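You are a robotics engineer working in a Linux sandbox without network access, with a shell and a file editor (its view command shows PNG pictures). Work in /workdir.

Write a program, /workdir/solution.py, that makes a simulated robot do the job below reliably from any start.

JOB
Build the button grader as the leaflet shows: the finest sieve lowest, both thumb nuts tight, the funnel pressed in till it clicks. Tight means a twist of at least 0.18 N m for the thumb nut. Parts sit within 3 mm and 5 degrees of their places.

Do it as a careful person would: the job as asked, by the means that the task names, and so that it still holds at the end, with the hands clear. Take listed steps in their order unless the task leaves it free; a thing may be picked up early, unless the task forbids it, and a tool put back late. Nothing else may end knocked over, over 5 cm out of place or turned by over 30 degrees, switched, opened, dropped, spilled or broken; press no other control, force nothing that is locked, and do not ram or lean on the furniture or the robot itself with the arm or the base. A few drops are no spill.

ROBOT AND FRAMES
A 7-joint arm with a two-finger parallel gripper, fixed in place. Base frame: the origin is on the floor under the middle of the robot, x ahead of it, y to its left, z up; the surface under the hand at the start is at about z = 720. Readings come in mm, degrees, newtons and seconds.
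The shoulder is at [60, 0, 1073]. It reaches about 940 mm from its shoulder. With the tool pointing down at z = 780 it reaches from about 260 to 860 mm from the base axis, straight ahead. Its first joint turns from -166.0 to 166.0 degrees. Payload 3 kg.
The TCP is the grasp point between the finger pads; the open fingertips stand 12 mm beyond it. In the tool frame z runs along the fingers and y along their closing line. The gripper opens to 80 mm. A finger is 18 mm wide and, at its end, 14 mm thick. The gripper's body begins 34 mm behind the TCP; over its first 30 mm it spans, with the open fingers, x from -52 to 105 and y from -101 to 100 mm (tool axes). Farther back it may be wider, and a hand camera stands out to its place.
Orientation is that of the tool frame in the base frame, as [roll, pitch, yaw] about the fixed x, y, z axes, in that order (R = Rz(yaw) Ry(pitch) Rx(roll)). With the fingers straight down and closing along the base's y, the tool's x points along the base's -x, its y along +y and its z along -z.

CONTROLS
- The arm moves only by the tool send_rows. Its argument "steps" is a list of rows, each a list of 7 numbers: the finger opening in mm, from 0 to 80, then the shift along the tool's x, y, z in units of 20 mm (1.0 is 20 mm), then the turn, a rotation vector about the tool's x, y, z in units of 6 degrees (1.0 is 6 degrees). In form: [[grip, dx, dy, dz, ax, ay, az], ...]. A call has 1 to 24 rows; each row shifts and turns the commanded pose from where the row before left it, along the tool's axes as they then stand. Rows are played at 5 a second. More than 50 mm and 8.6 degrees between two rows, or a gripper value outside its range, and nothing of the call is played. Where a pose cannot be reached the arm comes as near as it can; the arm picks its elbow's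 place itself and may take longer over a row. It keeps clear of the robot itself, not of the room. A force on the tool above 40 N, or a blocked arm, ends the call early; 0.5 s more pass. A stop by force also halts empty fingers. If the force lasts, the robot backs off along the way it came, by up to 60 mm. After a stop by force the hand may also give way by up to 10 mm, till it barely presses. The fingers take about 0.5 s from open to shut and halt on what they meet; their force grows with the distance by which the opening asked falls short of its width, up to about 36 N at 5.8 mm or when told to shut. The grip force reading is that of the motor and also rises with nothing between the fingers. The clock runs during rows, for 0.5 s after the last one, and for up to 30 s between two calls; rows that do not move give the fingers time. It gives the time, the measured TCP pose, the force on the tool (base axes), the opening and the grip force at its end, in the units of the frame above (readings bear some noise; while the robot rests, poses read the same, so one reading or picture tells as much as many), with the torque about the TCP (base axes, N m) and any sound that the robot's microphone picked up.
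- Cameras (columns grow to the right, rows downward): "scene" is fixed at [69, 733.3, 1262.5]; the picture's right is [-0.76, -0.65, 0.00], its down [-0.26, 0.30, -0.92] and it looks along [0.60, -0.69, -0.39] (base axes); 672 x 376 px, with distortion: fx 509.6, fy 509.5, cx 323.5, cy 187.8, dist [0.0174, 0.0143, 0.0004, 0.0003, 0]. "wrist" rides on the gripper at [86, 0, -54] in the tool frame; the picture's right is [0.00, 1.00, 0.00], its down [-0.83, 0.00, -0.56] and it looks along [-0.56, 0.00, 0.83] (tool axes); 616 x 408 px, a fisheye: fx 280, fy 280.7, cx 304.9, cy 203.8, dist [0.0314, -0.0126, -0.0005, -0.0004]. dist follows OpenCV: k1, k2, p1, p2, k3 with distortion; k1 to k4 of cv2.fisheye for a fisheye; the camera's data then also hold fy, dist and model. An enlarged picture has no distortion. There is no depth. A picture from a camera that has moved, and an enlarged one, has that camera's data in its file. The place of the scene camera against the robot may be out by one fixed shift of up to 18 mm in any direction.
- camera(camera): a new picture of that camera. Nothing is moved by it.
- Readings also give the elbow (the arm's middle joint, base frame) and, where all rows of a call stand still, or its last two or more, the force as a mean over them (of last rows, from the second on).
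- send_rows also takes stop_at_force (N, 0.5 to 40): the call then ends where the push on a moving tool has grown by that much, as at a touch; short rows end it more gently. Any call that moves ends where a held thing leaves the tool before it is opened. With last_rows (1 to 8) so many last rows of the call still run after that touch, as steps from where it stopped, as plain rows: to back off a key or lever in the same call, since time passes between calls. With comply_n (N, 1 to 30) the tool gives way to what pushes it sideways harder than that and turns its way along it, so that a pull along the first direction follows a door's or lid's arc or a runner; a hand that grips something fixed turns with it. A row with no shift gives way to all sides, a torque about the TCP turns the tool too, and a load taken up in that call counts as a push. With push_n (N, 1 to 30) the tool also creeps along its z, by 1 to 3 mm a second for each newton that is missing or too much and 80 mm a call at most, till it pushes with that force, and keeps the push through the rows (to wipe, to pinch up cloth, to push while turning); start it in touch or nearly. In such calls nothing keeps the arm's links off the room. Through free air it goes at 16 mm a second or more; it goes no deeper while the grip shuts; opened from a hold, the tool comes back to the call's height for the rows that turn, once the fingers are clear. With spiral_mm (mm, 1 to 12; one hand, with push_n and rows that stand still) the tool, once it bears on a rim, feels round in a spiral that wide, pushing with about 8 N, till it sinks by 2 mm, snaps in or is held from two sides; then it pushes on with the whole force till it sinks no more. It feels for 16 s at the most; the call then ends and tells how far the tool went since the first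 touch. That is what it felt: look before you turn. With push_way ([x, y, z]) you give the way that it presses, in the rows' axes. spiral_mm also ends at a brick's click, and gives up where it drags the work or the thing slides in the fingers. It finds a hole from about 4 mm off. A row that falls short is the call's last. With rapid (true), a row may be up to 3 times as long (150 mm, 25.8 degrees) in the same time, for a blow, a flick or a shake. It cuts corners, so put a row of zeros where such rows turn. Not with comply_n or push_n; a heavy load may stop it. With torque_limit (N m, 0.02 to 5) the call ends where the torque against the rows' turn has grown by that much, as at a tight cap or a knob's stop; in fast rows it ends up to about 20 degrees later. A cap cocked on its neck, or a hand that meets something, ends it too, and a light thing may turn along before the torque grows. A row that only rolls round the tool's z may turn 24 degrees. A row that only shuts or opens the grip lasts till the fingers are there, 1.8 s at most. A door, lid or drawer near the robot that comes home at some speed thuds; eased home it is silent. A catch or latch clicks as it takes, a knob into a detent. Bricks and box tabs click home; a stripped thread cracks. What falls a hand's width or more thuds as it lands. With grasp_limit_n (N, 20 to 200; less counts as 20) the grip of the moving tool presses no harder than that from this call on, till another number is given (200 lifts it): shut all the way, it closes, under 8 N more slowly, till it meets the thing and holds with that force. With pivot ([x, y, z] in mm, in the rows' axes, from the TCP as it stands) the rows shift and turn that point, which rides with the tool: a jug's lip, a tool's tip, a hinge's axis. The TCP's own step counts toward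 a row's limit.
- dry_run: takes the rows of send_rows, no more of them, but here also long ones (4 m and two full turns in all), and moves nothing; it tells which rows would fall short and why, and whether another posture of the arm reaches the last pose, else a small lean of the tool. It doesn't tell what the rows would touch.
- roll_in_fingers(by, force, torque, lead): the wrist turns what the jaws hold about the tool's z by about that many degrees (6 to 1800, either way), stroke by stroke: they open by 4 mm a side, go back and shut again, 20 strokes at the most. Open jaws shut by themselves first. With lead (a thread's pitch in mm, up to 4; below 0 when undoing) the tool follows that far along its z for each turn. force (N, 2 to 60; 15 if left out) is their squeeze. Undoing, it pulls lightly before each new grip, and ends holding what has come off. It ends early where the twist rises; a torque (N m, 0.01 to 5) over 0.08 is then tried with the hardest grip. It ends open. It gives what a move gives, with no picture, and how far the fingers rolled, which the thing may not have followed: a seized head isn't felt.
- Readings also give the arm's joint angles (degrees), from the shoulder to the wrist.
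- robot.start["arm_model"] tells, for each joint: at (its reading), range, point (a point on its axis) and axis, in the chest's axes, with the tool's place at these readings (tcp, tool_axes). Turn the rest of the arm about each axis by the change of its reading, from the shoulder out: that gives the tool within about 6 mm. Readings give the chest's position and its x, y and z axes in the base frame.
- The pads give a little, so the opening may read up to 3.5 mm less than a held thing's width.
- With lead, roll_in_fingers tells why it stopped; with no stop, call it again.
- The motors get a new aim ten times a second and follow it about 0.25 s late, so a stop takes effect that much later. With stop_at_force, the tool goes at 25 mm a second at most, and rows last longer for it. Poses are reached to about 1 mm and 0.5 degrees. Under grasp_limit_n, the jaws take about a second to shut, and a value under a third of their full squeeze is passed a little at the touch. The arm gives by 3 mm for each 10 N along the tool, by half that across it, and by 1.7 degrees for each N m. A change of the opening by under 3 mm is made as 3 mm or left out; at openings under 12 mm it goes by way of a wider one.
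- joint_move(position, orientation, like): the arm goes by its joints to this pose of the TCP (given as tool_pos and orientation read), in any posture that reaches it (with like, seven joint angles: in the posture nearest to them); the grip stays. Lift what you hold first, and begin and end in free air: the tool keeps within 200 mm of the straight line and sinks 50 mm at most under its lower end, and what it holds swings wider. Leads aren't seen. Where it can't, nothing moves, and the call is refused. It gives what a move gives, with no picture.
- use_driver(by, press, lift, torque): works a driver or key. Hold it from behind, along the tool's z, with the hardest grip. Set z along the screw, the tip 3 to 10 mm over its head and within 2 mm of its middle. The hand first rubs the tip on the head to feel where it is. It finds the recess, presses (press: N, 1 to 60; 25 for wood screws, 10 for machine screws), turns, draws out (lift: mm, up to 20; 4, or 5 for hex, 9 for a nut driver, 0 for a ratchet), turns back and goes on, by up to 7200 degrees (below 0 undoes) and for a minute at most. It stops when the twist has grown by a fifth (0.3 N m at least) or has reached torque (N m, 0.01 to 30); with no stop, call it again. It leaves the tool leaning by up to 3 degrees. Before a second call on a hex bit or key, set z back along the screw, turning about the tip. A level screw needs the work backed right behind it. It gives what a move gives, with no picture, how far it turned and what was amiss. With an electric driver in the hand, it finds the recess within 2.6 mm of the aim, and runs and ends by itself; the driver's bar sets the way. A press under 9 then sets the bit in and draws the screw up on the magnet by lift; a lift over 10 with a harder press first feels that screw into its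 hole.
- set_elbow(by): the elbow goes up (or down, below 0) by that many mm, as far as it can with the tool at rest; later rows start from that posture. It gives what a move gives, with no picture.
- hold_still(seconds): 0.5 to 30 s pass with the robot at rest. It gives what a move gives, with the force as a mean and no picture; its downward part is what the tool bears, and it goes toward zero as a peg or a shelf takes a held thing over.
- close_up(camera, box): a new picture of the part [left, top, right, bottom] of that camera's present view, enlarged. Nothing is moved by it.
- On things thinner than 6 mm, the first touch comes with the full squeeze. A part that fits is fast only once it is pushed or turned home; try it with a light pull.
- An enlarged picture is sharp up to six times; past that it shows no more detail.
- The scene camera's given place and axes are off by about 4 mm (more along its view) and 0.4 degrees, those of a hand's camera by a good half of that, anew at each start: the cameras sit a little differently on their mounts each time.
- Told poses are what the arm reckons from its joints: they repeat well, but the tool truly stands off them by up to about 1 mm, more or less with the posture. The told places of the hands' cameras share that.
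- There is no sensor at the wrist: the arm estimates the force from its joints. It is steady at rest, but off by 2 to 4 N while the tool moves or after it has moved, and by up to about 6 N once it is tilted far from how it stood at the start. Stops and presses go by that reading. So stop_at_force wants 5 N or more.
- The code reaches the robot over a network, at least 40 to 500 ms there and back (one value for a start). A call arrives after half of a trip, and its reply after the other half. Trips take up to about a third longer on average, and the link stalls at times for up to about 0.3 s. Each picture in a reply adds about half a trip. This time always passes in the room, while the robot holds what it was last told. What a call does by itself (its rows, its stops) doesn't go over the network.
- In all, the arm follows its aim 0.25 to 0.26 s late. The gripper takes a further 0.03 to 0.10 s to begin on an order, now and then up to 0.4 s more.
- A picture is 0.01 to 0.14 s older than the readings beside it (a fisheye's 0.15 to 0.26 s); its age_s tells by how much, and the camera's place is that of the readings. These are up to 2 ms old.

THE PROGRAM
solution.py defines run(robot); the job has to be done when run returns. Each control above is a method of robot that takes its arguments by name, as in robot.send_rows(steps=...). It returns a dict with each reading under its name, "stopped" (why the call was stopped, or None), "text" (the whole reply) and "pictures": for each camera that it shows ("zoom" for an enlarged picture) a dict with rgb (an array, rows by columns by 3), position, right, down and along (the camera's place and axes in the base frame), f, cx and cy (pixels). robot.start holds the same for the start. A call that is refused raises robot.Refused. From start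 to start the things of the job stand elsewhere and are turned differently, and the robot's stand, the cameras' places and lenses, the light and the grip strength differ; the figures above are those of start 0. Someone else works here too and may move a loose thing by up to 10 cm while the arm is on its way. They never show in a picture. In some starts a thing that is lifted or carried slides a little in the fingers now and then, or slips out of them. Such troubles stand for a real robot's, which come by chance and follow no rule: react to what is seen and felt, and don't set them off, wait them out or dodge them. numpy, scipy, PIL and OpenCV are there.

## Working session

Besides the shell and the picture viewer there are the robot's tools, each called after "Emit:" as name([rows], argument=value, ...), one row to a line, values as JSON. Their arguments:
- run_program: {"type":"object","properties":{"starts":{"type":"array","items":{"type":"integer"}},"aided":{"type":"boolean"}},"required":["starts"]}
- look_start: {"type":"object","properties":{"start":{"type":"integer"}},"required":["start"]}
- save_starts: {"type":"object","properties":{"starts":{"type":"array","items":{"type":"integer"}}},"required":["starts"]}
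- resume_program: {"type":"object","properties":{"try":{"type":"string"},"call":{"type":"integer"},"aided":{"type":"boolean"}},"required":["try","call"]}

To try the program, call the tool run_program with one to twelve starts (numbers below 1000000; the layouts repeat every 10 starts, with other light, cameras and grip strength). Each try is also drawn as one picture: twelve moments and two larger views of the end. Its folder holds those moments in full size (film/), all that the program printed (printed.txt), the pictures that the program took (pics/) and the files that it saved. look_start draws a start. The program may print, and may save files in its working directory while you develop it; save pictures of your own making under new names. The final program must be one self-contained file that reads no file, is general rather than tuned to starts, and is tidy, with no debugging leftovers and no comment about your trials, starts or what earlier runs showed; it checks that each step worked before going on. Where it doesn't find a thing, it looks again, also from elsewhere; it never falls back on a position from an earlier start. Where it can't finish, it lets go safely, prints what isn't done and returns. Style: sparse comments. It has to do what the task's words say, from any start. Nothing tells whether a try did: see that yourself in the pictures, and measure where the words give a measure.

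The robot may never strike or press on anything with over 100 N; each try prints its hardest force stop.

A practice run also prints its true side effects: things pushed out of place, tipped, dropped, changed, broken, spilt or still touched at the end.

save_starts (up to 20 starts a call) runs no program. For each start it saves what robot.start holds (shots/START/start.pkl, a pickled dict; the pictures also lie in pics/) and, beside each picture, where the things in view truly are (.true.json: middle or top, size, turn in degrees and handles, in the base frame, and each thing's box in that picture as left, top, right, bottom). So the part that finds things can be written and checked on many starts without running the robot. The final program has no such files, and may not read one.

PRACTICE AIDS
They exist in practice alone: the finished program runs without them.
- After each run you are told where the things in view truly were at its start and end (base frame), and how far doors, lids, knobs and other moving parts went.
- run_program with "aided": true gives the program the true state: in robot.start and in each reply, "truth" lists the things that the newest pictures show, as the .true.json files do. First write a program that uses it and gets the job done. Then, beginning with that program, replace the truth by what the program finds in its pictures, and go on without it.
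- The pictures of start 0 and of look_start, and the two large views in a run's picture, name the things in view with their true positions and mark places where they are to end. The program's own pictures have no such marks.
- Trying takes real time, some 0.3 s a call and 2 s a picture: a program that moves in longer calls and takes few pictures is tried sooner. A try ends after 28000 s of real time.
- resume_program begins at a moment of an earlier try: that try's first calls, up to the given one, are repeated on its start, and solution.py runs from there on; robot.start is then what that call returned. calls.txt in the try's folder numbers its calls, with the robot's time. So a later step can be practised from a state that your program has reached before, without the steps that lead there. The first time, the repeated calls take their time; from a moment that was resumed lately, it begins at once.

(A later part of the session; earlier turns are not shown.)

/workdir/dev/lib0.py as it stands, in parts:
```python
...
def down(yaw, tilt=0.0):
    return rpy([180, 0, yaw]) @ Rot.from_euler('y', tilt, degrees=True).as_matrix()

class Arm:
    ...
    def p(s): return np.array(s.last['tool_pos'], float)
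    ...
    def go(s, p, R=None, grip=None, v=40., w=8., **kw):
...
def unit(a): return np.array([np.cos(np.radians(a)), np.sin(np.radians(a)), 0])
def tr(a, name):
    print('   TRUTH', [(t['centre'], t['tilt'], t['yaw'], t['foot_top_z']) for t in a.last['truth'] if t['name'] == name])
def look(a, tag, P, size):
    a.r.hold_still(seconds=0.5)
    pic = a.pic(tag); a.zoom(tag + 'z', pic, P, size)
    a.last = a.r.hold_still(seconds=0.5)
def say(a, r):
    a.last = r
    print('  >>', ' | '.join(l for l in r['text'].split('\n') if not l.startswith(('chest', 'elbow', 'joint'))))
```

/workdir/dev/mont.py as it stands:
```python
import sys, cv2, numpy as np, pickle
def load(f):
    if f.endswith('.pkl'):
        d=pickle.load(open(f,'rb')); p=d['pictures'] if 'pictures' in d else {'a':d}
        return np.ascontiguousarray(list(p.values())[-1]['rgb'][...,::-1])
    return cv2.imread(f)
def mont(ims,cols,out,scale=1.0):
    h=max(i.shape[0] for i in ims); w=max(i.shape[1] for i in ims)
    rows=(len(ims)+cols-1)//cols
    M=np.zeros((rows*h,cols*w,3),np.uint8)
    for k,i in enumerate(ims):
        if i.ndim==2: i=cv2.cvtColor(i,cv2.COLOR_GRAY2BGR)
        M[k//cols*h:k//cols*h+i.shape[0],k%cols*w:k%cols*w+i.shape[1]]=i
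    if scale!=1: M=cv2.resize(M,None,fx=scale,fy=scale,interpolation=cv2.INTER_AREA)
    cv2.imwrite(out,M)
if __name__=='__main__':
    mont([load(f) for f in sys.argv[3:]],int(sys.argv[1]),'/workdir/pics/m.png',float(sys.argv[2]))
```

Emit:
run_program(starts=[0], aided=true)

```text
start 0: the program ran to its end; ended at 291 s after 178 calls; force stops 4, the hardest at 44 N; side effects: gr nut1 is still touched; picture: runs/009_start0/film.png
truly, at the start (base frame, mm): catch pan middle [799.0, 272.0, 734.0], turned -90.0 degrees; blue sieve middle [566.0, -15.0, 734.0], turned 178.0 degrees; green sieve middle [498.0, 150.0, 734.0], turned -178.0 degrees; yellow sieve middle [765.0, -236.0, 734.0], turned 99.0 degrees; orange sieve middle [589.0, 264.0, 734.0], turned -88.0 degrees; red sieve middle [693.0, -58.0, 734.0], turned -159.0 degrees; sieve lid middle [700.0, 393.0, 737.0], turned 105.0 degrees; clamp bar middle [820.0, 114.0, 725.0], turned -89.0 degrees; thumb nut middle [811.0, -72.0, 727.0], turned -84.0 degrees; thumb nut middle [625.0, 168.0, 727.0], turned 87.0 degrees; funnel middle [486.0, -185.0, 741.0], turned 29.0 degrees
truly, at the end (base frame, mm): catch pan middle [694.0, 110.0, 746.0], turned -111.0 degrees; blue sieve middle [694.0, 110.0, 768.0], turned -180.0 degrees; green sieve middle [694.0, 110.0, 790.0], turned 163.0 degrees; yellow sieve middle [694.0, 109.0, 812.0], turned 118.0 degrees; orange sieve middle [695.0, 109.0, 834.0], turned -95.0 degrees; red sieve middle [695.0, 109.0, 856.0], turned -153.0 degrees; sieve lid middle [695.0, 109.0, 881.0], turned 105.0 degrees; clamp bar middle [829.0, 114.0, 725.0], turned -88.0 degrees; thumb nut middle [560.0, -248.0, 727.0], turned -42.0 degrees;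 thumb nut middle [695.0, 178.0, 923.0], turned 107.0 degrees; funnel middle [486.0, -185.0, 741.0], turned 29.0 degrees; leaflet middle [986.0, 50.0, 853.0], turned -93.0 degrees; button centre middle [715.0, 495.0, 725.0], turned -90.0 degrees; button centre middle [660.0, 495.0, 725.0], turned -90.0 degrees; button centre middle [770.0, 495.0, 725.0], turned -90.0 degrees; button back middle [715.0, 555.0, 744.0], turned -90.0 degrees
truly, parts that move: top chest drawer slides from 0 (shut) to 313 (open) mm: 0 at the start, 0 to 0 on the way, 0 at the end; second chest drawer slides from 0 (shut) to 313 (open) mm: 0 at the start, 0 to 0 on the way, 0 at the end
.14 0.5  0.9 ] rot [ 0.1  0.2 -0.1] F [-0.5, 0.0, 0.4] w 0.0 28.0 None t 242.4
go [695.4 107.8 930. ] err [ 0.14 -0.4   0.3 ] rot [ 0.2  0.  -0.2] F [1.0, 0.6, -0.2] w 0.0 28.4 None t 243.6
go [695.4 107.8 926. ] err [ 0.14 -0.2  -0.3 ] rot [-0.2 -0.3 -0.1] F [0.1, 0.6, -0.7] w 0.0 27.6 None t 244.6
   TRUTH [([829.0, 114.0, 725.0], 0, -88.0, [720.0, 730.0])]
go [695.4 107.8 870. ] err [ 0.34 -0.5  39.9 ] rot [-0.2 -0.3  0.4] F [0.7, 0.2, 1.3] w 0.0 28.2 stopped in row 1: the force on the tool changed by as much as was asked; the commanded pose now lies on the row's line, as far along as the tool got t 249.8
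   TRUTH [([829.0, 114.0, 725.0], 0, -88.0, [720.0, 730.0])]
go [695.7 107.3 909.9] err [-0.1  0.  -0.1] rot [0. 0. 0.] F [0.8, -0.6, 0.0] w 72.2 0.1 None t 254.8
go [695.4 107.8 980. ] err [-0.26  0.2   0.  ] rot [ 0.2  0.  -0.1] F [1.4, -0.1, -0.9] w 72.2 0.0 None t 256.0
   TRUTH [([829.0, 114.0, 725.0], 0, -88.0, [720.0, 730.0])]
go [470. 300. 975.] err [0.6 0.5 0. ] rot [-0.1 -0.   0.1] F [0.4, 0.9, -0.5] w 45.2 0.1 None t 262.8
go [470. 300. 790.] err [-0.2  0.6  0.2] rot [-0.2  0.1  0. ] F [-0.6, -2.0, 0.1] w 45.2 0.1 None t 264.5
   TRUTH [([560.0, -248.0, 727.0], 0, -42.0, [720.0, 734.0]), ([469.0, 301.0, 727.0], 0, 107.0, [720.0, 734.0])]
go [470. 300. 975.] err [-1.  -0.6 -0.7] rot [0. 0. 0.] F [0.4, 0.3, -1.4] w 40.1 0.1 None t 269.9
go [470. 300. 800.] err [0.4 0.  0.1] rot [-0.2  0.1  0. ] F [1.2, -0.2, -0.8] w 40.1 0.0 None t 271.8
go [470. 300. 761.] err [ 0.2  0.5 -0.6] rot [0.5 0.  0. ] F [0.2, 1.1, -0.6] w 40.1 0.0 None t 274.1
go [470. 300. 736.] err [-0.1  0.1  0.7] rot [-0.  -0.2 -0.1] F [0.5, 0.4, 0.1] w 40.1 0.0 None t 275.9
[27.7, 33.3, 6.4, 131.9, -13.7, 15.3, 46.3]
go [469.9 300.1 736.7] err [ 0.   0.1 -0.1] rot [-0.3  0.4 -0. ] F [0.4, -0.1, -0.6] w 25.0 36.2 None t 277.1
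go [470. 300. 975.] err [-1.5 -1.3 -0.8] rot [-0.1 -0.1 -0.1] F [0.2, 0.3, -1.6] w 25.0 35.7 None t 279.1
   TRUTH [([560.0, -248.0, 727.0], 0, -42.0, [720.0, 734.0]), ([468.0, 300.0, 965.0], 0, 107.0, [958.0, 972.0])]
go [695.2 175.8 975. ] err [ 1.28 -0.5   0.  ] rot [-0.  -0.1  0. ] F [0.8, 0.7, -0.9] w 25.0 35.7 None t 284.8
go [695.2 175.8 940. ] err [-0.62 -0.3   0.6 ] rot [-0.  -0.2  0. ] F [0.8, 0.3, -0.6] w 25.0 35.8 None t 285.9
go [695.2 175.8 932. ] err [0.08 0.2  0.  ] rot [ 0.4  0.2 -0.1] F [0.1, 0.9, -1.0] w 25.0 35.8 None t 286.9
   TRUTH [([560.0, -248.0, 727.0], 0, -42.0, [720.0, 734.0]), ([695.0, 178.0, 923.0], 1, 107.0, [915.0, 930.0])]
```

```bash
cd /workdir/runs/009_start0; head -32 printed.txt | cut -c1-170; grep -n "passed its" printed.txt | cut -c1-150
```

```text
go [ 550.    0. 1050.] err [ 0.5  0.5 -0.3] rot [ 0.07  0.07 -0.1 ] F [0.4, 0.9, -1.6] w 79.9 0.2 None t 2.3
go [820.8 112.  975. ] err [-0.45 -1.3   1.1 ] rot [-0.09 -0.2   0.1 ] F [0.7, 0.2, 0.5] w 70.0 0.0 None t 5.4
go [820.8 112.  800. ] err [-0.75 -0.1   0.3 ] rot [-0.2 -0.   0. ] F [1.2, 0.1, 0.9] w 70.0 0.1 None t 7.4
go [820.8 112.  759. ] err [ 0.25  1.6  -1.1 ] rot [0.19 0.4  0.  ] F [1.1, 0.7, 0.3] w 70.0 0.1 None t 10.6
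go [820.8 112.  734. ] err [ 0.45 -0.5   7.1 ] rot [ 0.11 -0.4  -0.  ] F [0.6, -0.7, -0.4] w 70.0 0.0 stopped in row 1: the arm was blocked (forearm on something outside)
[6.7, 68.3, 2.7, 58.8, -3.0, 52.5, 98.1]
go [821.2 111.5 741.1] err [-0.1  0.  -0.1] rot [-0.   0.1  0. ] F [0.6, -0.8, -0.3] w 53.1 36.7 None t 14.1
go [820.8 112.  975. ] err [   0.55   -0.2  -176.  ] rot [-0.09 -0.3   0.  ] F [-0.9, 0.5, 0.2] w 0.0 22.3 stopped in row 2: the held thing left the tool; the commanded p
go [440. -20. 975.] err [ 273.6   94.4 -125.4] rot [ 0.01 -0.7   1.6 ] F [3.9, 2.1, -1.1] w 0.0 22.0 stopped in row 5: the force on the tool passed its limit at 40 N (the
go [440. -20. 754.] err [273.1  94.3  97.1] rot [-0.08 -0.8   2.4 ] F [5.6, 0.4, -1.0] w 0.0 21.7 stopped in row 2: the force on the tool passed its limit at 43 N (the re
go [440. -20. 744.] err [272.3  94.1 107.9] rot [ 0.11 -0.4   3.2 ] F [6.1, 0.7, -1.2] w 0.0 22.2 stopped in row 2: the force on the tool passed its limit at 44 N (the re
go [440. -20. 726.] err [272.2  93.7 125.7] rot [ 0.01 -0.4   3.4 ] F [4.5, 0.5, -0.6] w 0.0 22.2 stopped in row 1: the force on the tool changed by as much as was asked;
go [712.2  73.7 851.7] err [ 0.1 -0.1 -0.1] rot [-0.1  -0.01 -0.  ] F [0.6, 0.9, -0.7] w 69.8 0.0 None t 22.5
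go [440. -20. 975.] err [ 271.9   93.9 -123.1] rot [ 0.22 -0.59  4.1 ] F [4.0, -0.3, -2.7] w 69.8 0.2 stopped in row 2: the force on the tool passed its limit at 40 N (th
go [624.9 165.5 975. ] err [0.76 1.26 0.7 ] rot [-0.02 -0.63 -0.4 ] F [0.9, 0.4, -0.9] w 40.0 0.0 None t 26.5
go [624.9 165.5 800. ] err [-0.84 -0.24 -0.6 ] rot [-0.05  0.44  0.  ] F [0.7, 0.1, -0.5] w 40.0 0.1 None t 28.3
go [624.9 165.5 760. ] err [ 0.26 -0.04  0.  ] rot [ 0.22  0.03 -0.  ] F [0.8, -0.1, -0.5] w 40.0 0.1 None t 30.6
go [624.9 165.5 735. ] err [0.06 0.06 7.7 ] rot [ 0.05 -0.44  0.  ] F [0.9, 0.2, 1.6] w 40.0 0.0 stopped in row 1: the force on the tool changed by as much as was asked; 
[5.7, 40.2, 9.6, 115.6, -15.0, 25.0, 46.6]
go [625.  165.6 742.7] err [-0.1  0.   0. ] rot [0. 0. 0.] F [0.4, 0.2, 1.8] w 24.8 36.0 None t 33.8
go [624.9 165.5 975. ] err [0.76 0.26 0.1 ] rot [-0.18  0.38  0.  ] F [0.4, 0.8, -0.4] w 24.8 36.2 None t 35.8
go [470. 300. 975.] err [ 0.1  0.3 -0.2] rot [-0.  -0.2 -0.3] F [0.4, 1.0, -1.8] w 24.8 36.2 None t 37.9
go [470. 300. 755.] err [0.  0.8 0.5] rot [-0.   0.   0.1] F [-0.2, 0.6, 0.1] w 24.8 36.0 None t 39.8
go [470. 300. 745.] err [ 0.1 -0.4  0. ] rot [-0.   0.   0.1] F [0.8, -0.4, 0.2] w 24.8 36.2 None t 40.8
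go [470. 300. 727.] err [-0.1 -0.6 15.7] rot [-0.1 -0.   0.1] F [-0.7, -0.5, -0.6] w 24.8 35.9 stopped in row 1: the force on the tool changed by as much as was asked; th
go [469.9 299.4 742.7] err [0.1 0.  0. ] rot [0.1 0.  0. ] F [-0.5, -0.4, -0.8] w 39.8 0.1 None t 43.3
go [470. 300. 975.] err [ 0.  -0.1  0. ] rot [0.1 0.  0.1] F [0.6, 0.9, -0.6] w 39.8 0.0 None t 45.3
go [811.8 -74.2 975. ] err [-0.5 -0.4 -1. ] rot [ 0.04  0.36 -0.1 ] F [0.0, 1.0, -0.2] w 39.8 0.0 None t 48.7
go [811.8 -74.2 800. ] err [ 0.8 -0.5 -0.2] rot [ 0.06  0.08 -0.1 ] F [0.0, 0.7, -0.3] w 39.8 0.0 None t 50.6
go [811.8 -74.2 760. ] err [ 0.1 -0.6 -0.1] rot [-0.27 -0.17 -0.1 ] F [0.7, -0.2, -1.1] w 39.8 0.1 None t 53.0
go [811.8 -74.2 735. ] err [-0.5  0.8 -0.3] rot [0.13 0.15 0.4 ] F [0.1, -0.1, 0.3] w 39.8 0.0 None t 54.8
[-8.2, 65.7, 3.9, 64.8, -4.6, 49.8, 36.0]
9:go [440. -20. 975.] err [ 273.6   94.4 -125.4] rot [ 0.01 -0.7   1.6 ] F [3.9, 2.1, -1.1] w 0.0 22.0 stopped in row 5: the force on the tool passed 
10:go [440. -20. 754.] err [273.1  94.3  97.1] rot [-0.08 -0.8   2.4 ] F [5.6, 0.4, -1.0] w 0.0 21.7 stopped in row 2: the force on the tool passed it
11:go [440. -20. 744.] err [272.3  94.1 107.9] rot [ 0.11 -0.4   3.2 ] F [6.1, 0.7, -1.2] w 0.0 22.2 stopped in row 2: the force on the tool passed it
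14:go [440. -20. 975.] err [ 271.9   93.9 -123.1] rot [ 0.22 -0.59  4.1 ] F [4.0, -0.3, -2.7] w 69.8 0.2 stopped in row 2: the force on the tool passe
```

```bash
cd /workdir && cat dev/lib0.py > solution.py && cat >> solution.py <<'EOF'

def run(robot):
    a = Arm(robot); a.grip = 0
    r = np.array([695.36, 107.8, 0]) + unit(90.12) * 68
    a.go([*r[:2], 926], down(180))
    a.go([*r[:2], 905], down(180), stop_at_force=6); tr(a, 'thumb nut')
    look(a, 'n0', a.p + [0, 0, -12], 40); tr(a, 'thumb nut')
    say(a, robot.send_rows(steps=[[0, 0, 0, 0, 0, 0, 0]] * 4, push_n=8, spiral_mm=3)); tr(a, 'thumb nut')
    look(a, 'n1', a.p + [0, 0, -12], 40); tr(a, 'thumb nut')
    say(a, robot.roll_in_fingers(by=360, force=20, torque=0.25, lead=1.0)); tr(a, 'thumb nut')
    look(a, 'n2', a.p + [0, 0, -12], 40); tr(a, 'thumb nut')
    say(a, robot.roll_in_fingers(by=720, force=20, torque=0.25, lead=1.0)); tr(a, 'thumb nut')
    look(a, 'n3', a.p + [0, 0, -12], 40); tr(a, 'thumb nut')
EOF
```

```text
(no output)
```

Emit:
resume_program(try="009_start0", call=178, aided=true)

```text
start 0: the program ran to its end; ended at 390 s after 21 calls; force stops 4, the hardest at 44 N; side effects: none; picture: runs/010_start0/film.png
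truly, at the start (base frame, mm): catch pan middle [799.0, 272.0, 734.0], turned -90.0 degrees; blue sieve middle [566.0, -15.0, 734.0], turned 178.0 degrees; green sieve middle [498.0, 150.0, 734.0], turned -178.0 degrees; yellow sieve middle [765.0, -236.0, 734.0], turned 99.0 degrees; orange sieve middle [589.0, 264.0, 734.0], turned -88.0 degrees; red sieve middle [693.0, -58.0, 734.0], turned -159.0 degrees; sieve lid middle [700.0, 393.0, 737.0], turned 105.0 degrees; clamp bar middle [820.0, 114.0, 725.0], turned -89.0 degrees; thumb nut middle [811.0, -72.0, 727.0], turned -84.0 degrees; thumb nut middle [625.0, 168.0, 727.0], turned 87.0 degrees; funnel middle [486.0, -185.0, 741.0], turned 29.0 degrees
truly, at the end (base frame, mm): catch pan middle [694.0, 110.0, 746.0], turned -111.0 degrees; blue sieve middle [694.0, 110.0, 768.0], turned -180.0 degrees; green sieve middle [694.0, 110.0, 790.0], turned 163.0 degrees; yellow sieve middle [694.0, 109.0, 812.0], turned 118.0 degrees; orange sieve middle [695.0, 109.0, 834.0], turned -95.0 degrees; red sieve middle [695.0, 109.0, 856.0], turned -153.0 degrees; sieve lid middle [695.0, 109.0, 881.0], turned 105.0 degrees; clamp bar middle [829.0, 114.0, 725.0], turned -88.0 degrees; thumb nut middle [560.0, -248.0, 727.0], turned -42.0 degrees; thumb nut middle [695.0, 178.0, 896.0], turned 108.0 degrees; funnel middle [486.0, -185.0, 741.0], turned 29.0 degrees; leaflet middle [986.0, 50.0, 853.0], turned -93.0 degrees; button centre middle [715.0, 495.0, 725.0], turned -90.0 degrees; button centre middle [660.0, 495.0, 725.0], turned -90.0 degrees; button centre middle [770.0, 495.0, 725.0], turned -90.0 degrees; button back middle [715.0, 555.0, 744.0], turned -90.0 degrees
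truly, parts that move: top chest drawer slides from 0 (shut) to 313 (open) mm: 0 at the start, 0 to 0 on the way, 0 at the end; second chest drawer slides from 0 (shut) to 313 (open) mm: 0 at the start, 0 to 0 on the way, 0 at the end
go [695.2 175.8 926. ] err [ 0.08  0.6  -0.1 ] rot [-0.1 -0.2 -0. ] F [1.5, -0.5, 0.4] w 25.0 36.4 None t 291.4
go [695.2 175.8 905. ] err [-0.02  0.8   3.2 ] rot [-0.  -0.2  0. ] F [0.4, 0.2, 0.0] w 25.0 36.2 stopped in row 1: the force on the tool changed by as much as was asked; the commanded pose now lies on the row's line, as far along as the tool got t 293.3
   TRUTH [([560.0, -248.0, 727.0], 0, -42.0, [720.0, 734.0]), ([695.0, 178.0, 899.0], 0, 107.0, [892.0, 906.0])]
   TRUTH [([560.0, -248.0, 727.0], 0, -42.0, [720.0, 734.0]), ([695.0, 178.0, 899.0], 0, 107.0, [892.0, 906.0])]
  >> clock: 301.6 | tool_pos: [695.2, 176.6, 908.1] | orientation: [-180.0, 0.4, -180.0] | ft_force: [0.8, 0.4, -0.8] | mean force: [-0.92, 1.69, 6.45] | wrist_torque: [0.06, 0.17, 0.1] | gripper_width: 25.0 | gripper_force: 36.2 | the tool went since the first touch: [0.0, 0.0, 0.0] | stops so far: 5, the hardest at 44 N | stopped in row 4: it sank and bears again, or is held from two sides; the commanded pose is now the measured one
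   TRUTH [([560.0, -248.0, 727.0], 0, -42.0, [720.0, 734.0]), ([695.0, 178.0, 899.0], 0, 107.0, [892.0, 906.0])]
   TRUTH [([560.0, -248.0, 727.0], 0, -42.0, [720.0, 734.0]), ([695.0, 178.0, 899.0], 0, 107.0, [892.0, 906.0])]
  >> clock: 333.5 | tool_pos: [695.1, 176.3, 907.6] | orientation: [-179.5, 0.7, 179.7] | ft_force: [1.1, -0.3, -0.3] | mean force: [1.13, -0.24, -0.27] | wrist_torque: [0.1, 0.27, -0.03] | gripper_width: 39.4 | gripper_force: 0.1 | stops so far: 5, the hardest at 44 N | fingers rolled: 360.0 | strokes: 4
   TRUTH [([560.0, -248.0, 727.0], 0, -42.0, [720.0, 734.0]), ([695.0, 178.0, 898.0], 0, 108.0, [891.0, 905.0])]
   TRUTH [([560.0, -248.0, 727.0], 0, -42.0, [720.0, 734.0]), ([695.0, 178.0, 898.0], 0, 108.0, [891.0, 905.0])]
  >> clock: 386.5 | tool_pos: [695.3, 176.4, 906.3] | orientation: [-179.1, 1.0, 179.4] | ft_force: [0.5, 0.0, -0.6] | mean force: [0.46, -0.03, -0.67] | wrist_torque: [0.13, 0.29, -0.09] | gripper_width: 39.4 | gripper_force: 0.0 | stops so far: 5, the hardest at 44 N | fingers rolled: 720.0 | strokes: 6
   TRUTH [([560.0, -248.0, 727.0], 0, -42.0, [720.0, 734.0]), ([695.0, 178.0, 896.0], 0, 108.0, [889.0, 903.0])]
   TRUTH [([560.0, -248.0, 727.0], 0, -42.0, [720.0, 734.0]), ([695.0, 178.0, 896.0], 0, 108.0, [889.0, 903.0])]
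```

```bash
cd /workdir/runs/010_start0; cat printed.txt | cut -c1-700; python3 ../../dev/mont.py 3 0.7 ../009_start0/nut0z.pkl ../009_start0/nut2z.pkl n0z.pkl n1z.pkl n2z.pkl n3z.pkl
```

```text
go [695.2 175.8 926. ] err [ 0.08  0.6  -0.1 ] rot [-0.1 -0.2 -0. ] F [1.5, -0.5, 0.4] w 25.0 36.4 None t 291.4
go [695.2 175.8 905. ] err [-0.02  0.8   3.2 ] rot [-0.  -0.2  0. ] F [0.4, 0.2, 0.0] w 25.0 36.2 stopped in row 1: the force on the tool changed by as much as was asked; the commanded pose now lies on the row's line, as far along as the tool got t 293.3
   TRUTH [([560.0, -248.0, 727.0], 0, -42.0, [720.0, 734.0]), ([695.0, 178.0, 899.0], 0, 107.0, [892.0, 906.0])]
   TRUTH [([560.0, -248.0, 727.0], 0, -42.0, [720.0, 734.0]), ([695.0, 178.0, 899.0], 0, 107.0, [892.0, 906.0])]
  >> clock: 301.6 | tool_pos: [695.2, 176.6, 908.1] | orientation: [-180.0, 0.4, -180.0] | ft_force: [0.8, 0.4, -0.8] | mean force: [-0.92, 1.69, 6.45] | wrist_torque: [0.06, 0.17, 0.1] | gripper_width: 25.0 | gripper_force: 36.2 | the tool went since the first touch: [0.0, 0.0, 0.0] | stops so far: 5, the hardest at 44 N | stopped in row 4: it sank and bears again, or is held from two sides; the commanded pose is now the measured one
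   TRUTH [([560.0, -248.0, 727.0], 0, -42.0, [720.0, 734.0]), ([695.0, 178.0, 899.0], 0, 107.0, [892.0, 906.0])]
   TRUTH [([560.0, -248.0, 727.0], 0, -42.0, [720.0, 734.0]), ([695.0, 178.0, 899.0], 0, 107.0, [892.0, 906.0])]
  >> clock: 333.5 | tool_pos: [695.1, 176.3, 907.6] | orientation: [-179.5, 0.7, 179.7] | ft_force: [1.1, -0.3, -0.3] | mean force: [1.13, -0.24, -0.27] | wrist_torque: [0.1, 0.27, -0.03] | gripper_width: 39.4 | gripper_force: 0.1 | stops so far: 5, the hardest at 44 N | fingers rolled: 360.0 | strokes: 4
   TRUTH [([560.0, -248.0, 727.0], 0, -42.0, [720.0, 734.0]), ([695.0, 178.0, 898.0], 0, 108.0, [891.0, 905.0])]
   TRUTH [([560.0, -248.0, 727.0], 0, -42.0, [720.0, 734.0]), ([695.0, 178.0, 898.0], 0, 108.0, [891.0, 905.0])]
  >> clock: 386.5 | tool_pos: [695.3, 176.4, 906.3] | orientation: [-179.1, 1.0, 179.4] | ft_force: [0.5, 0.0, -0.6] | mean force: [0.46, -0.03, -0.67] | wrist_torque: [0.13, 0.29, -0.09] | gripper_width: 39.4 | gripper_force: 0.0 | stops so far: 5, the hardest at 44 N | fingers rolled: 720.0 | strokes: 6
   TRUTH [([560.0, -248.0, 727.0], 0, -42.0, [720.0, 734.0]), ([695.0, 178.0, 896.0], 0, 108.0, [889.0, 903.0])]
   TRUTH [([560.0, -248.0, 727.0], 0, -42.0, [720.0, 734.0]), ([695.0, 178.0, 896.0], 0, 108.0, [889.0, 903.0])]
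```

View /workdir/pics/m.png

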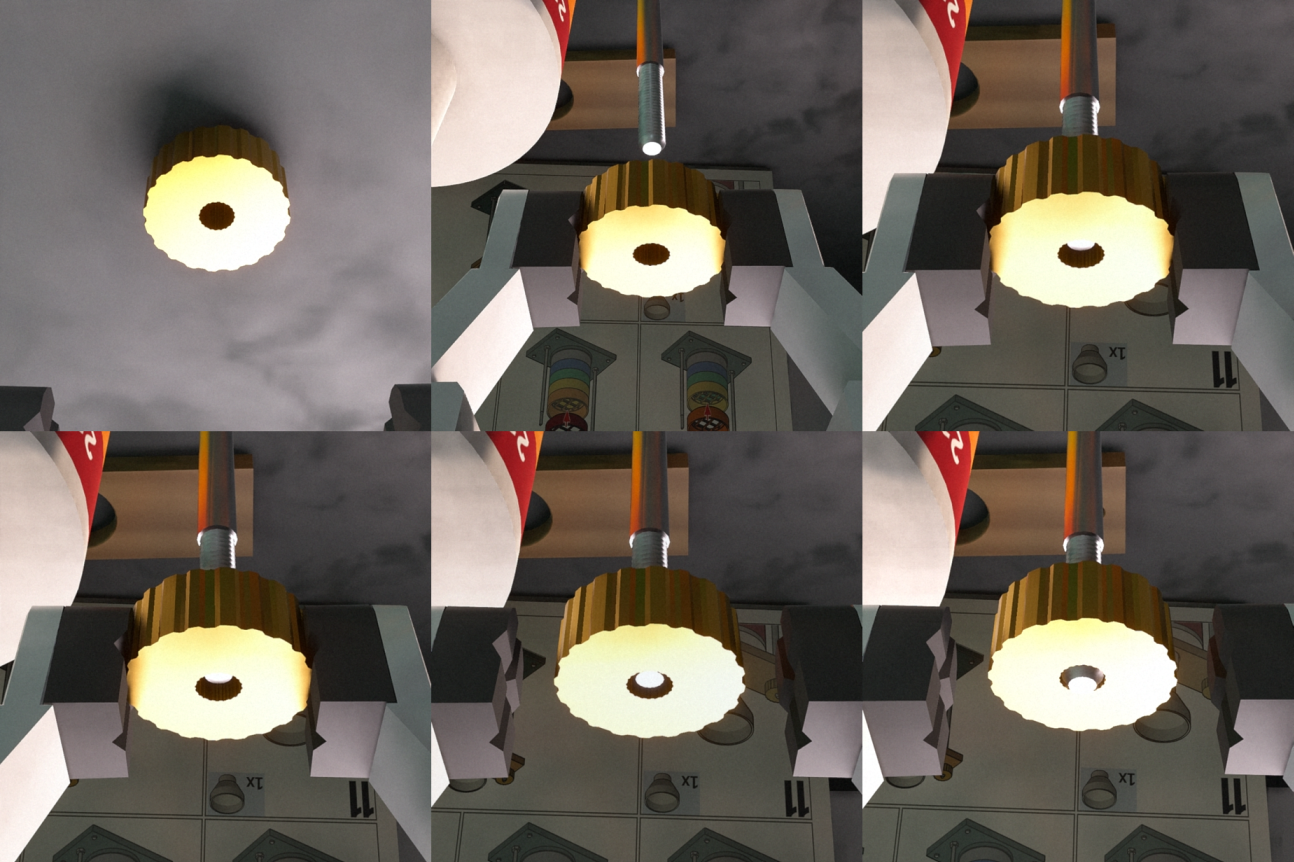

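```bash
cd /workdir && cat dev/lib0.py > solution.py && cat >> solution.py <<'EOF'

def run(robot):
    a = Arm(robot); a.grip = 45
    B = np.array([695.36, 107.8, 0])
    a.go([*a.p[:2], 975], down(180))
    c = np.array([486.6, -187.3])
    a.go([*c, 975], down(180), grip=76)
    a.go([*c, 820], down(180)); look(a, 'f0', [*c, 750], 70); tr(a, 'funnel')
    a.go([*c, 780], down(180))
    a.go([*c, 758], down(180), stop_at_force=6)
    a.go(a.p, grip=0)
    a.go([*c, 820], down(180)); look(a, 'f1', a.p + [0, 0, -10], 60); tr(a, 'funnel')
    a.go([*c, 975], down(180))
    a.go([*B[:2], 975], down(180))
    a.go([*B[:2], 950], down(180)); a.go([*B[:2], 944], down(180)); look(a, 'f2', a.p + [0, 0, -25], 80); tr(a, 'funnel')
    a.go([*B[:2], 910], down(180), stop_at_force=6); say(a, a.last); look(a, 'f3', a.p + [0, 0, -25], 80); tr(a, 'funnel')
    for f in (10, 15, 20, 25, 30):
        say(a, robot.send_rows(steps=[[0, 0, 0, 0, 0, 0, 0]] * 8, push_n=f)); tr(a, 'funnel')
        if 'click' in a.last['text']: break
    print(a.last.keys())
    look(a, 'f4', a.p + [0, 0, -25], 80); tr(a, 'funnel')
    a.go(a.p + [0, 0, 3], down(180), stop_at_force=8); tr(a, 'funnel'); say(a, a.last)
    a.go(a.p, grip=76)
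    a.go([*B[:2], 990], down(180)); look(a, 'f5', B + [0, 0, 915], 80); tr(a, 'funnel'); tr(a, 'sieve lid')
EOF
```

```text
(no output)
```

Emit:
resume_program(try="010_start0", call=199, aided=true)

```text
start 0: the program ran to its end; ended at 448 s after 44 calls; force stops 0; side effects: none; picture: runs/011_start0/film.png
truly, at the start (base frame, mm): catch pan middle [799.0, 272.0, 734.0], turned -90.0 degrees; blue sieve middle [566.0, -15.0, 734.0], turned 178.0 degrees; green sieve middle [498.0, 150.0, 734.0], turned -178.0 degrees; yellow sieve middle [765.0, -236.0, 734.0], turned 99.0 degrees; orange sieve middle [589.0, 264.0, 734.0], turned -88.0 degrees; red sieve middle [693.0, -58.0, 734.0], turned -159.0 degrees; sieve lid middle [700.0, 393.0, 737.0], turned 105.0 degrees; clamp bar middle [820.0, 114.0, 725.0], turned -89.0 degrees; thumb nut middle [811.0, -72.0, 727.0], turned -84.0 degrees; thumb nut middle [625.0, 168.0, 727.0], turned 87.0 degrees; funnel middle [486.0, -185.0, 741.0], turned 29.0 degrees
truly, at the end (base frame, mm): catch pan middle [695.0, 111.0, 746.0], turned -110.0 degrees; blue sieve middle [695.0, 110.0, 768.0], turned -179.0 degrees; green sieve middle [695.0, 110.0, 790.0], turned 164.0 degrees; yellow sieve middle [695.0, 110.0, 812.0], turned 119.0 degrees; orange sieve middle [695.0, 109.0, 834.0], turned -95.0 degrees; red sieve middle [695.0, 109.0, 856.0], turned -152.0 degrees; sieve lid middle [695.0, 109.0, 881.0], turned 106.0 degrees; clamp bar middle [829.0, 114.0, 725.0], turned -88.0 degrees; thumb nut middle [560.0, -248.0, 727.0], turned -42.0 degrees; thumb nut middle [695.0, 178.0, 896.0], turned 108.0 degrees; funnel middle [695.0, 109.0, 906.0], turned 30.0 degrees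; leaflet middle [986.0, 50.0, 853.0], turned -93.0 degrees
6.0 | heard: snap | stops so far: 5, the hardest at 44 N
   TRUTH [([694.0, 109.0, 906.0], 0, 29.0, [885.0, 928.0])]
  >> clock: 431.7 | tool_pos: [696.7, 107.7, 921.8] | orientation: [179.6, 0.7, 180.0] | ft_force: [-2.7, -1.2, 20.2] | mean force: [-2.96, -0.81, 19.28] | wrist_torque: [0.28, 0.44, 0.03] | gripper_width: 57.1 | gripper_force: 36.6 | stops so far: 5, the hardest at 44 N
   TRUTH [([695.0, 109.0, 906.0], 0, 29.0, [885.0, 928.0])]
  >> clock: 434.1 | tool_pos: [697.3, 107.9, 921.7] | orientation: [179.6, 0.8, -180.0] | ft_force: [-4.9, -1.6, 25.5] | mean force: [-4.49, -1.48, 24.44] | wrist_torque: [0.26, 0.43, 0.05] | gripper_width: 57.1 | gripper_force: 35.6 | stops so far: 5, the hardest at 44 N
   TRUTH [([695.0, 109.0, 906.0], 0, 30.0, [885.0, 928.0])]
  >> clock: 436.5 | tool_pos: [697.4, 107.8, 921.6] | orientation: [179.6, 1.0, -180.0] | ft_force: [-4.6, -0.6, 30.5] | mean force: [-4.36, -0.65, 29.27] | wrist_torque: [0.24, 0.44, 0.03] | gripper_width: 56.9 | gripper_force: 35.7 | stops so far: 5, the hardest at 44 N
   TRUTH [([695.0, 109.0, 906.0], 0, 30.0, [885.0, 928.0])]
dict_keys(['stopped', 'text', 'clock', 'tool_pos', 'orientation', 'ft_force', 'mean force', 'wrist_torque', 'gripper_width', 'gripper_force', 'joint angles', 'elbow', "joints allow a turn about the tool's z of", 'chest position', 'chest axes', 'stops so far', 'truth', 'pictures'])
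   TRUTH [([695.0, 109.0, 906.0], 0, 30.0, [885.0, 928.0])]
go [697.6 107.9 924.6] err [ 0.4 -0.3 -2.6] rot [ 0.3 -0.5  0. ] F [-1.0, -0.1, 7.2] w 56.9 36.0 stopped in row 1: the force on the tool changed by as much as was asked; the commanded pose now lies on the row's line, as far along as the tool got t 441.1
   TRUTH [([696.0, 109.0, 907.0], 0, 30.0, [885.0, 928.0])]
  >> clock: 441.1 | tool_pos: [698.0, 107.6, 922.0] | orientation: [179.7, 0.5, 180.0] | ft_force: [-1.0, -0.1, 7.2] | wrist_torque: [0.18, 0.42, 0.01] | gripper_width: 56.9 | gripper_force: 36.0 | stops so far: 5, the hardest at 44 N | stopped in row 1: the force on the tool changed by as much as was asked; the commanded pose now lies on the row's line, as far along as the tool got
go [698.  107.6 922. ] err [-0.1  0.   0. ] rot [ 0.   0.1 -0. ] F [0.6, 0.6, 0.8] w 76.0 0.0 None t 443.1
go [695.4 107.8 990. ] err [ -1.26   0.5  -18.  ] rot [-0.3  0.4  0. ] F [1.8, -0.5, -0.9] w 76.0 0.0 None t 444.3
   TRUTH [([695.0, 109.0, 906.0], 0, 30.0, [885.0, 928.0])]
   TRUTH [([695.0, 109.0, 881.0], 0, 106.0, [864.0, 898.0])]
```

```bash
cd /workdir/runs/011_start0; sed -n 5,24p printed.txt | cut -c1-330; python3 ../../dev/mont.py 3 0.7 f0z.pkl f1z.pkl f2z.pkl f3z.pkl f4z.pkl f5z.pkl
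```

```text
go [ 486.6 -187.3  780. ] err [ 0.2 -0.5  1. ] rot [ 0.   0.2 -0.1] F [1.5, -0.2, 0.8] w 76.3 0.0 None t 400.8
go [ 486.6 -187.3  758. ] err [ 0.4  0.7 -0.2] rot [ 0.4 -0.2  0. ] F [0.9, -0.5, 0.8] w 76.3 0.0 None t 402.5
go [ 487.  -186.6  757.8] err [ 0.   0.1 -0.4] rot [0. 0. 0.] F [0.6, -0.3, 0.7] w 57.1 35.6 None t 404.1
go [ 486.6 -187.3  820. ] err [-0.2  0.3 -0.6] rot [-0.3 -0.1  0.1] F [-0.4, -0.2, -1.4] w 57.1 36.5 None t 405.3
   TRUTH [([485.0, -186.0, 804.0], 1, 29.0, [782.0, 826.0])]
go [ 486.6 -187.3  975. ] err [-0.2  0.1  0.5] rot [-0.1 -0.   0.1] F [1.2, -0.3, 0.4] w 57.1 35.8 None t 410.5
go [695.4 107.8 975. ] err [-0.46 -0.1   0.1 ] rot [0.  0.2 0. ] F [0.0, -1.1, -0.1] w 57.1 35.9 None t 413.3
go [695.4 107.8 950. ] err [-0.16  0.4  -0.1 ] rot [0.1 0.1 0.1] F [1.8, 0.5, -0.2] w 57.1 36.4 None t 414.5
go [695.4 107.8 944. ] err [ 0.24 -0.3  -0.1 ] rot [-0.  -0.4  0. ] F [1.5, 0.0, 0.6] w 57.1 36.2 None t 415.7
   TRUTH [([693.0, 109.0, 928.0], 1, 29.0, [906.0, 950.0])]
go [695.4 107.8 910. ] err [ 0.14  0.6  13.5 ] rot [ 0.1 -0.2  0. ] F [1.3, 0.2, 1.0] w 57.1 35.8 stopped in row 1: the force on the tool changed by as much as was asked; the commanded pose now lies on the row's line, as far along as the tool got t 421.2
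  >> clock: 421.2 | tool_pos: [695.5, 108.4, 923.5] | orientation: [179.9, 0.2, 180.0] | ft_force: [1.3, 0.2, 1.0] | wrist_torque: [0.16, 0.38, 0.04] | gripper_width: 57.1 | gripper_force: 35.8 | stops so far: 5, the hardest at 44 N | stopped in row 1: the force on the tool changed by as much as was asked; the commanded pose now
   TRUTH [([694.0, 110.0, 908.0], 1, 29.0, [886.0, 930.0])]
  >> clock: 427.0 | tool_pos: [696.4, 108.0, 923.0] | orientation: [179.7, 0.4, -180.0] | ft_force: [0.0, 0.0, 10.3] | mean force: [0.01, 0.0, 8.89] | wrist_torque: [0.33, 0.41, 0.04] | gripper_width: 57.1 | gripper_force: 36.2 | stops so far: 5, the hardest at 44 N
   TRUTH [([694.0, 110.0, 907.0], 0, 29.0, [886.0, 929.0])]
  >> clock: 429.4 | tool_pos: [696.4, 107.7, 922.0] | orientation: [179.6, 0.5, 180.0] | ft_force: [-2.5, 0.3, 15.0] | mean force: [-2.16, 0.24, 13.73] | wrist_torque: [0.29, 0.43, 0.03] | gripper_width: 57.1 | gripper_force: 36.0 | heard: snap | stops so far: 5, the hardest at 44 N
   TRUTH [([694.0, 109.0, 906.0], 0, 29.0, [885.0, 928.0])]
  >> clock: 431.7 | tool_pos: [696.7, 107.7, 921.8] | orientation: [179.6, 0.7, 180.0] | ft_force: [-2.7, -1.2, 20.2] | mean force: [-2.96, -0.81, 19.28] | wrist_torque: [0.28, 0.44, 0.03] | gripper_width: 57.1 | gripper_force: 36.6 | stops so far: 5, the hardest at 44 N
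   TRUTH [([695.0, 109.0, 906.0], 0, 29.0, [885.0, 928.0])]
  >> clock: 434.1 | tool_pos: [697.3, 107.9, 921.7] | orientation: [179.6, 0.8, -180.0] | ft_force: [-4.9, -1.6, 25.5] | mean force: [-4.49, -1.48, 24.44] | wrist_torque: [0.26, 0.43, 0.05] | gripper_width: 57.1 | gripper_force: 35.6 | stops so far: 5, the hardest at 44 N
```

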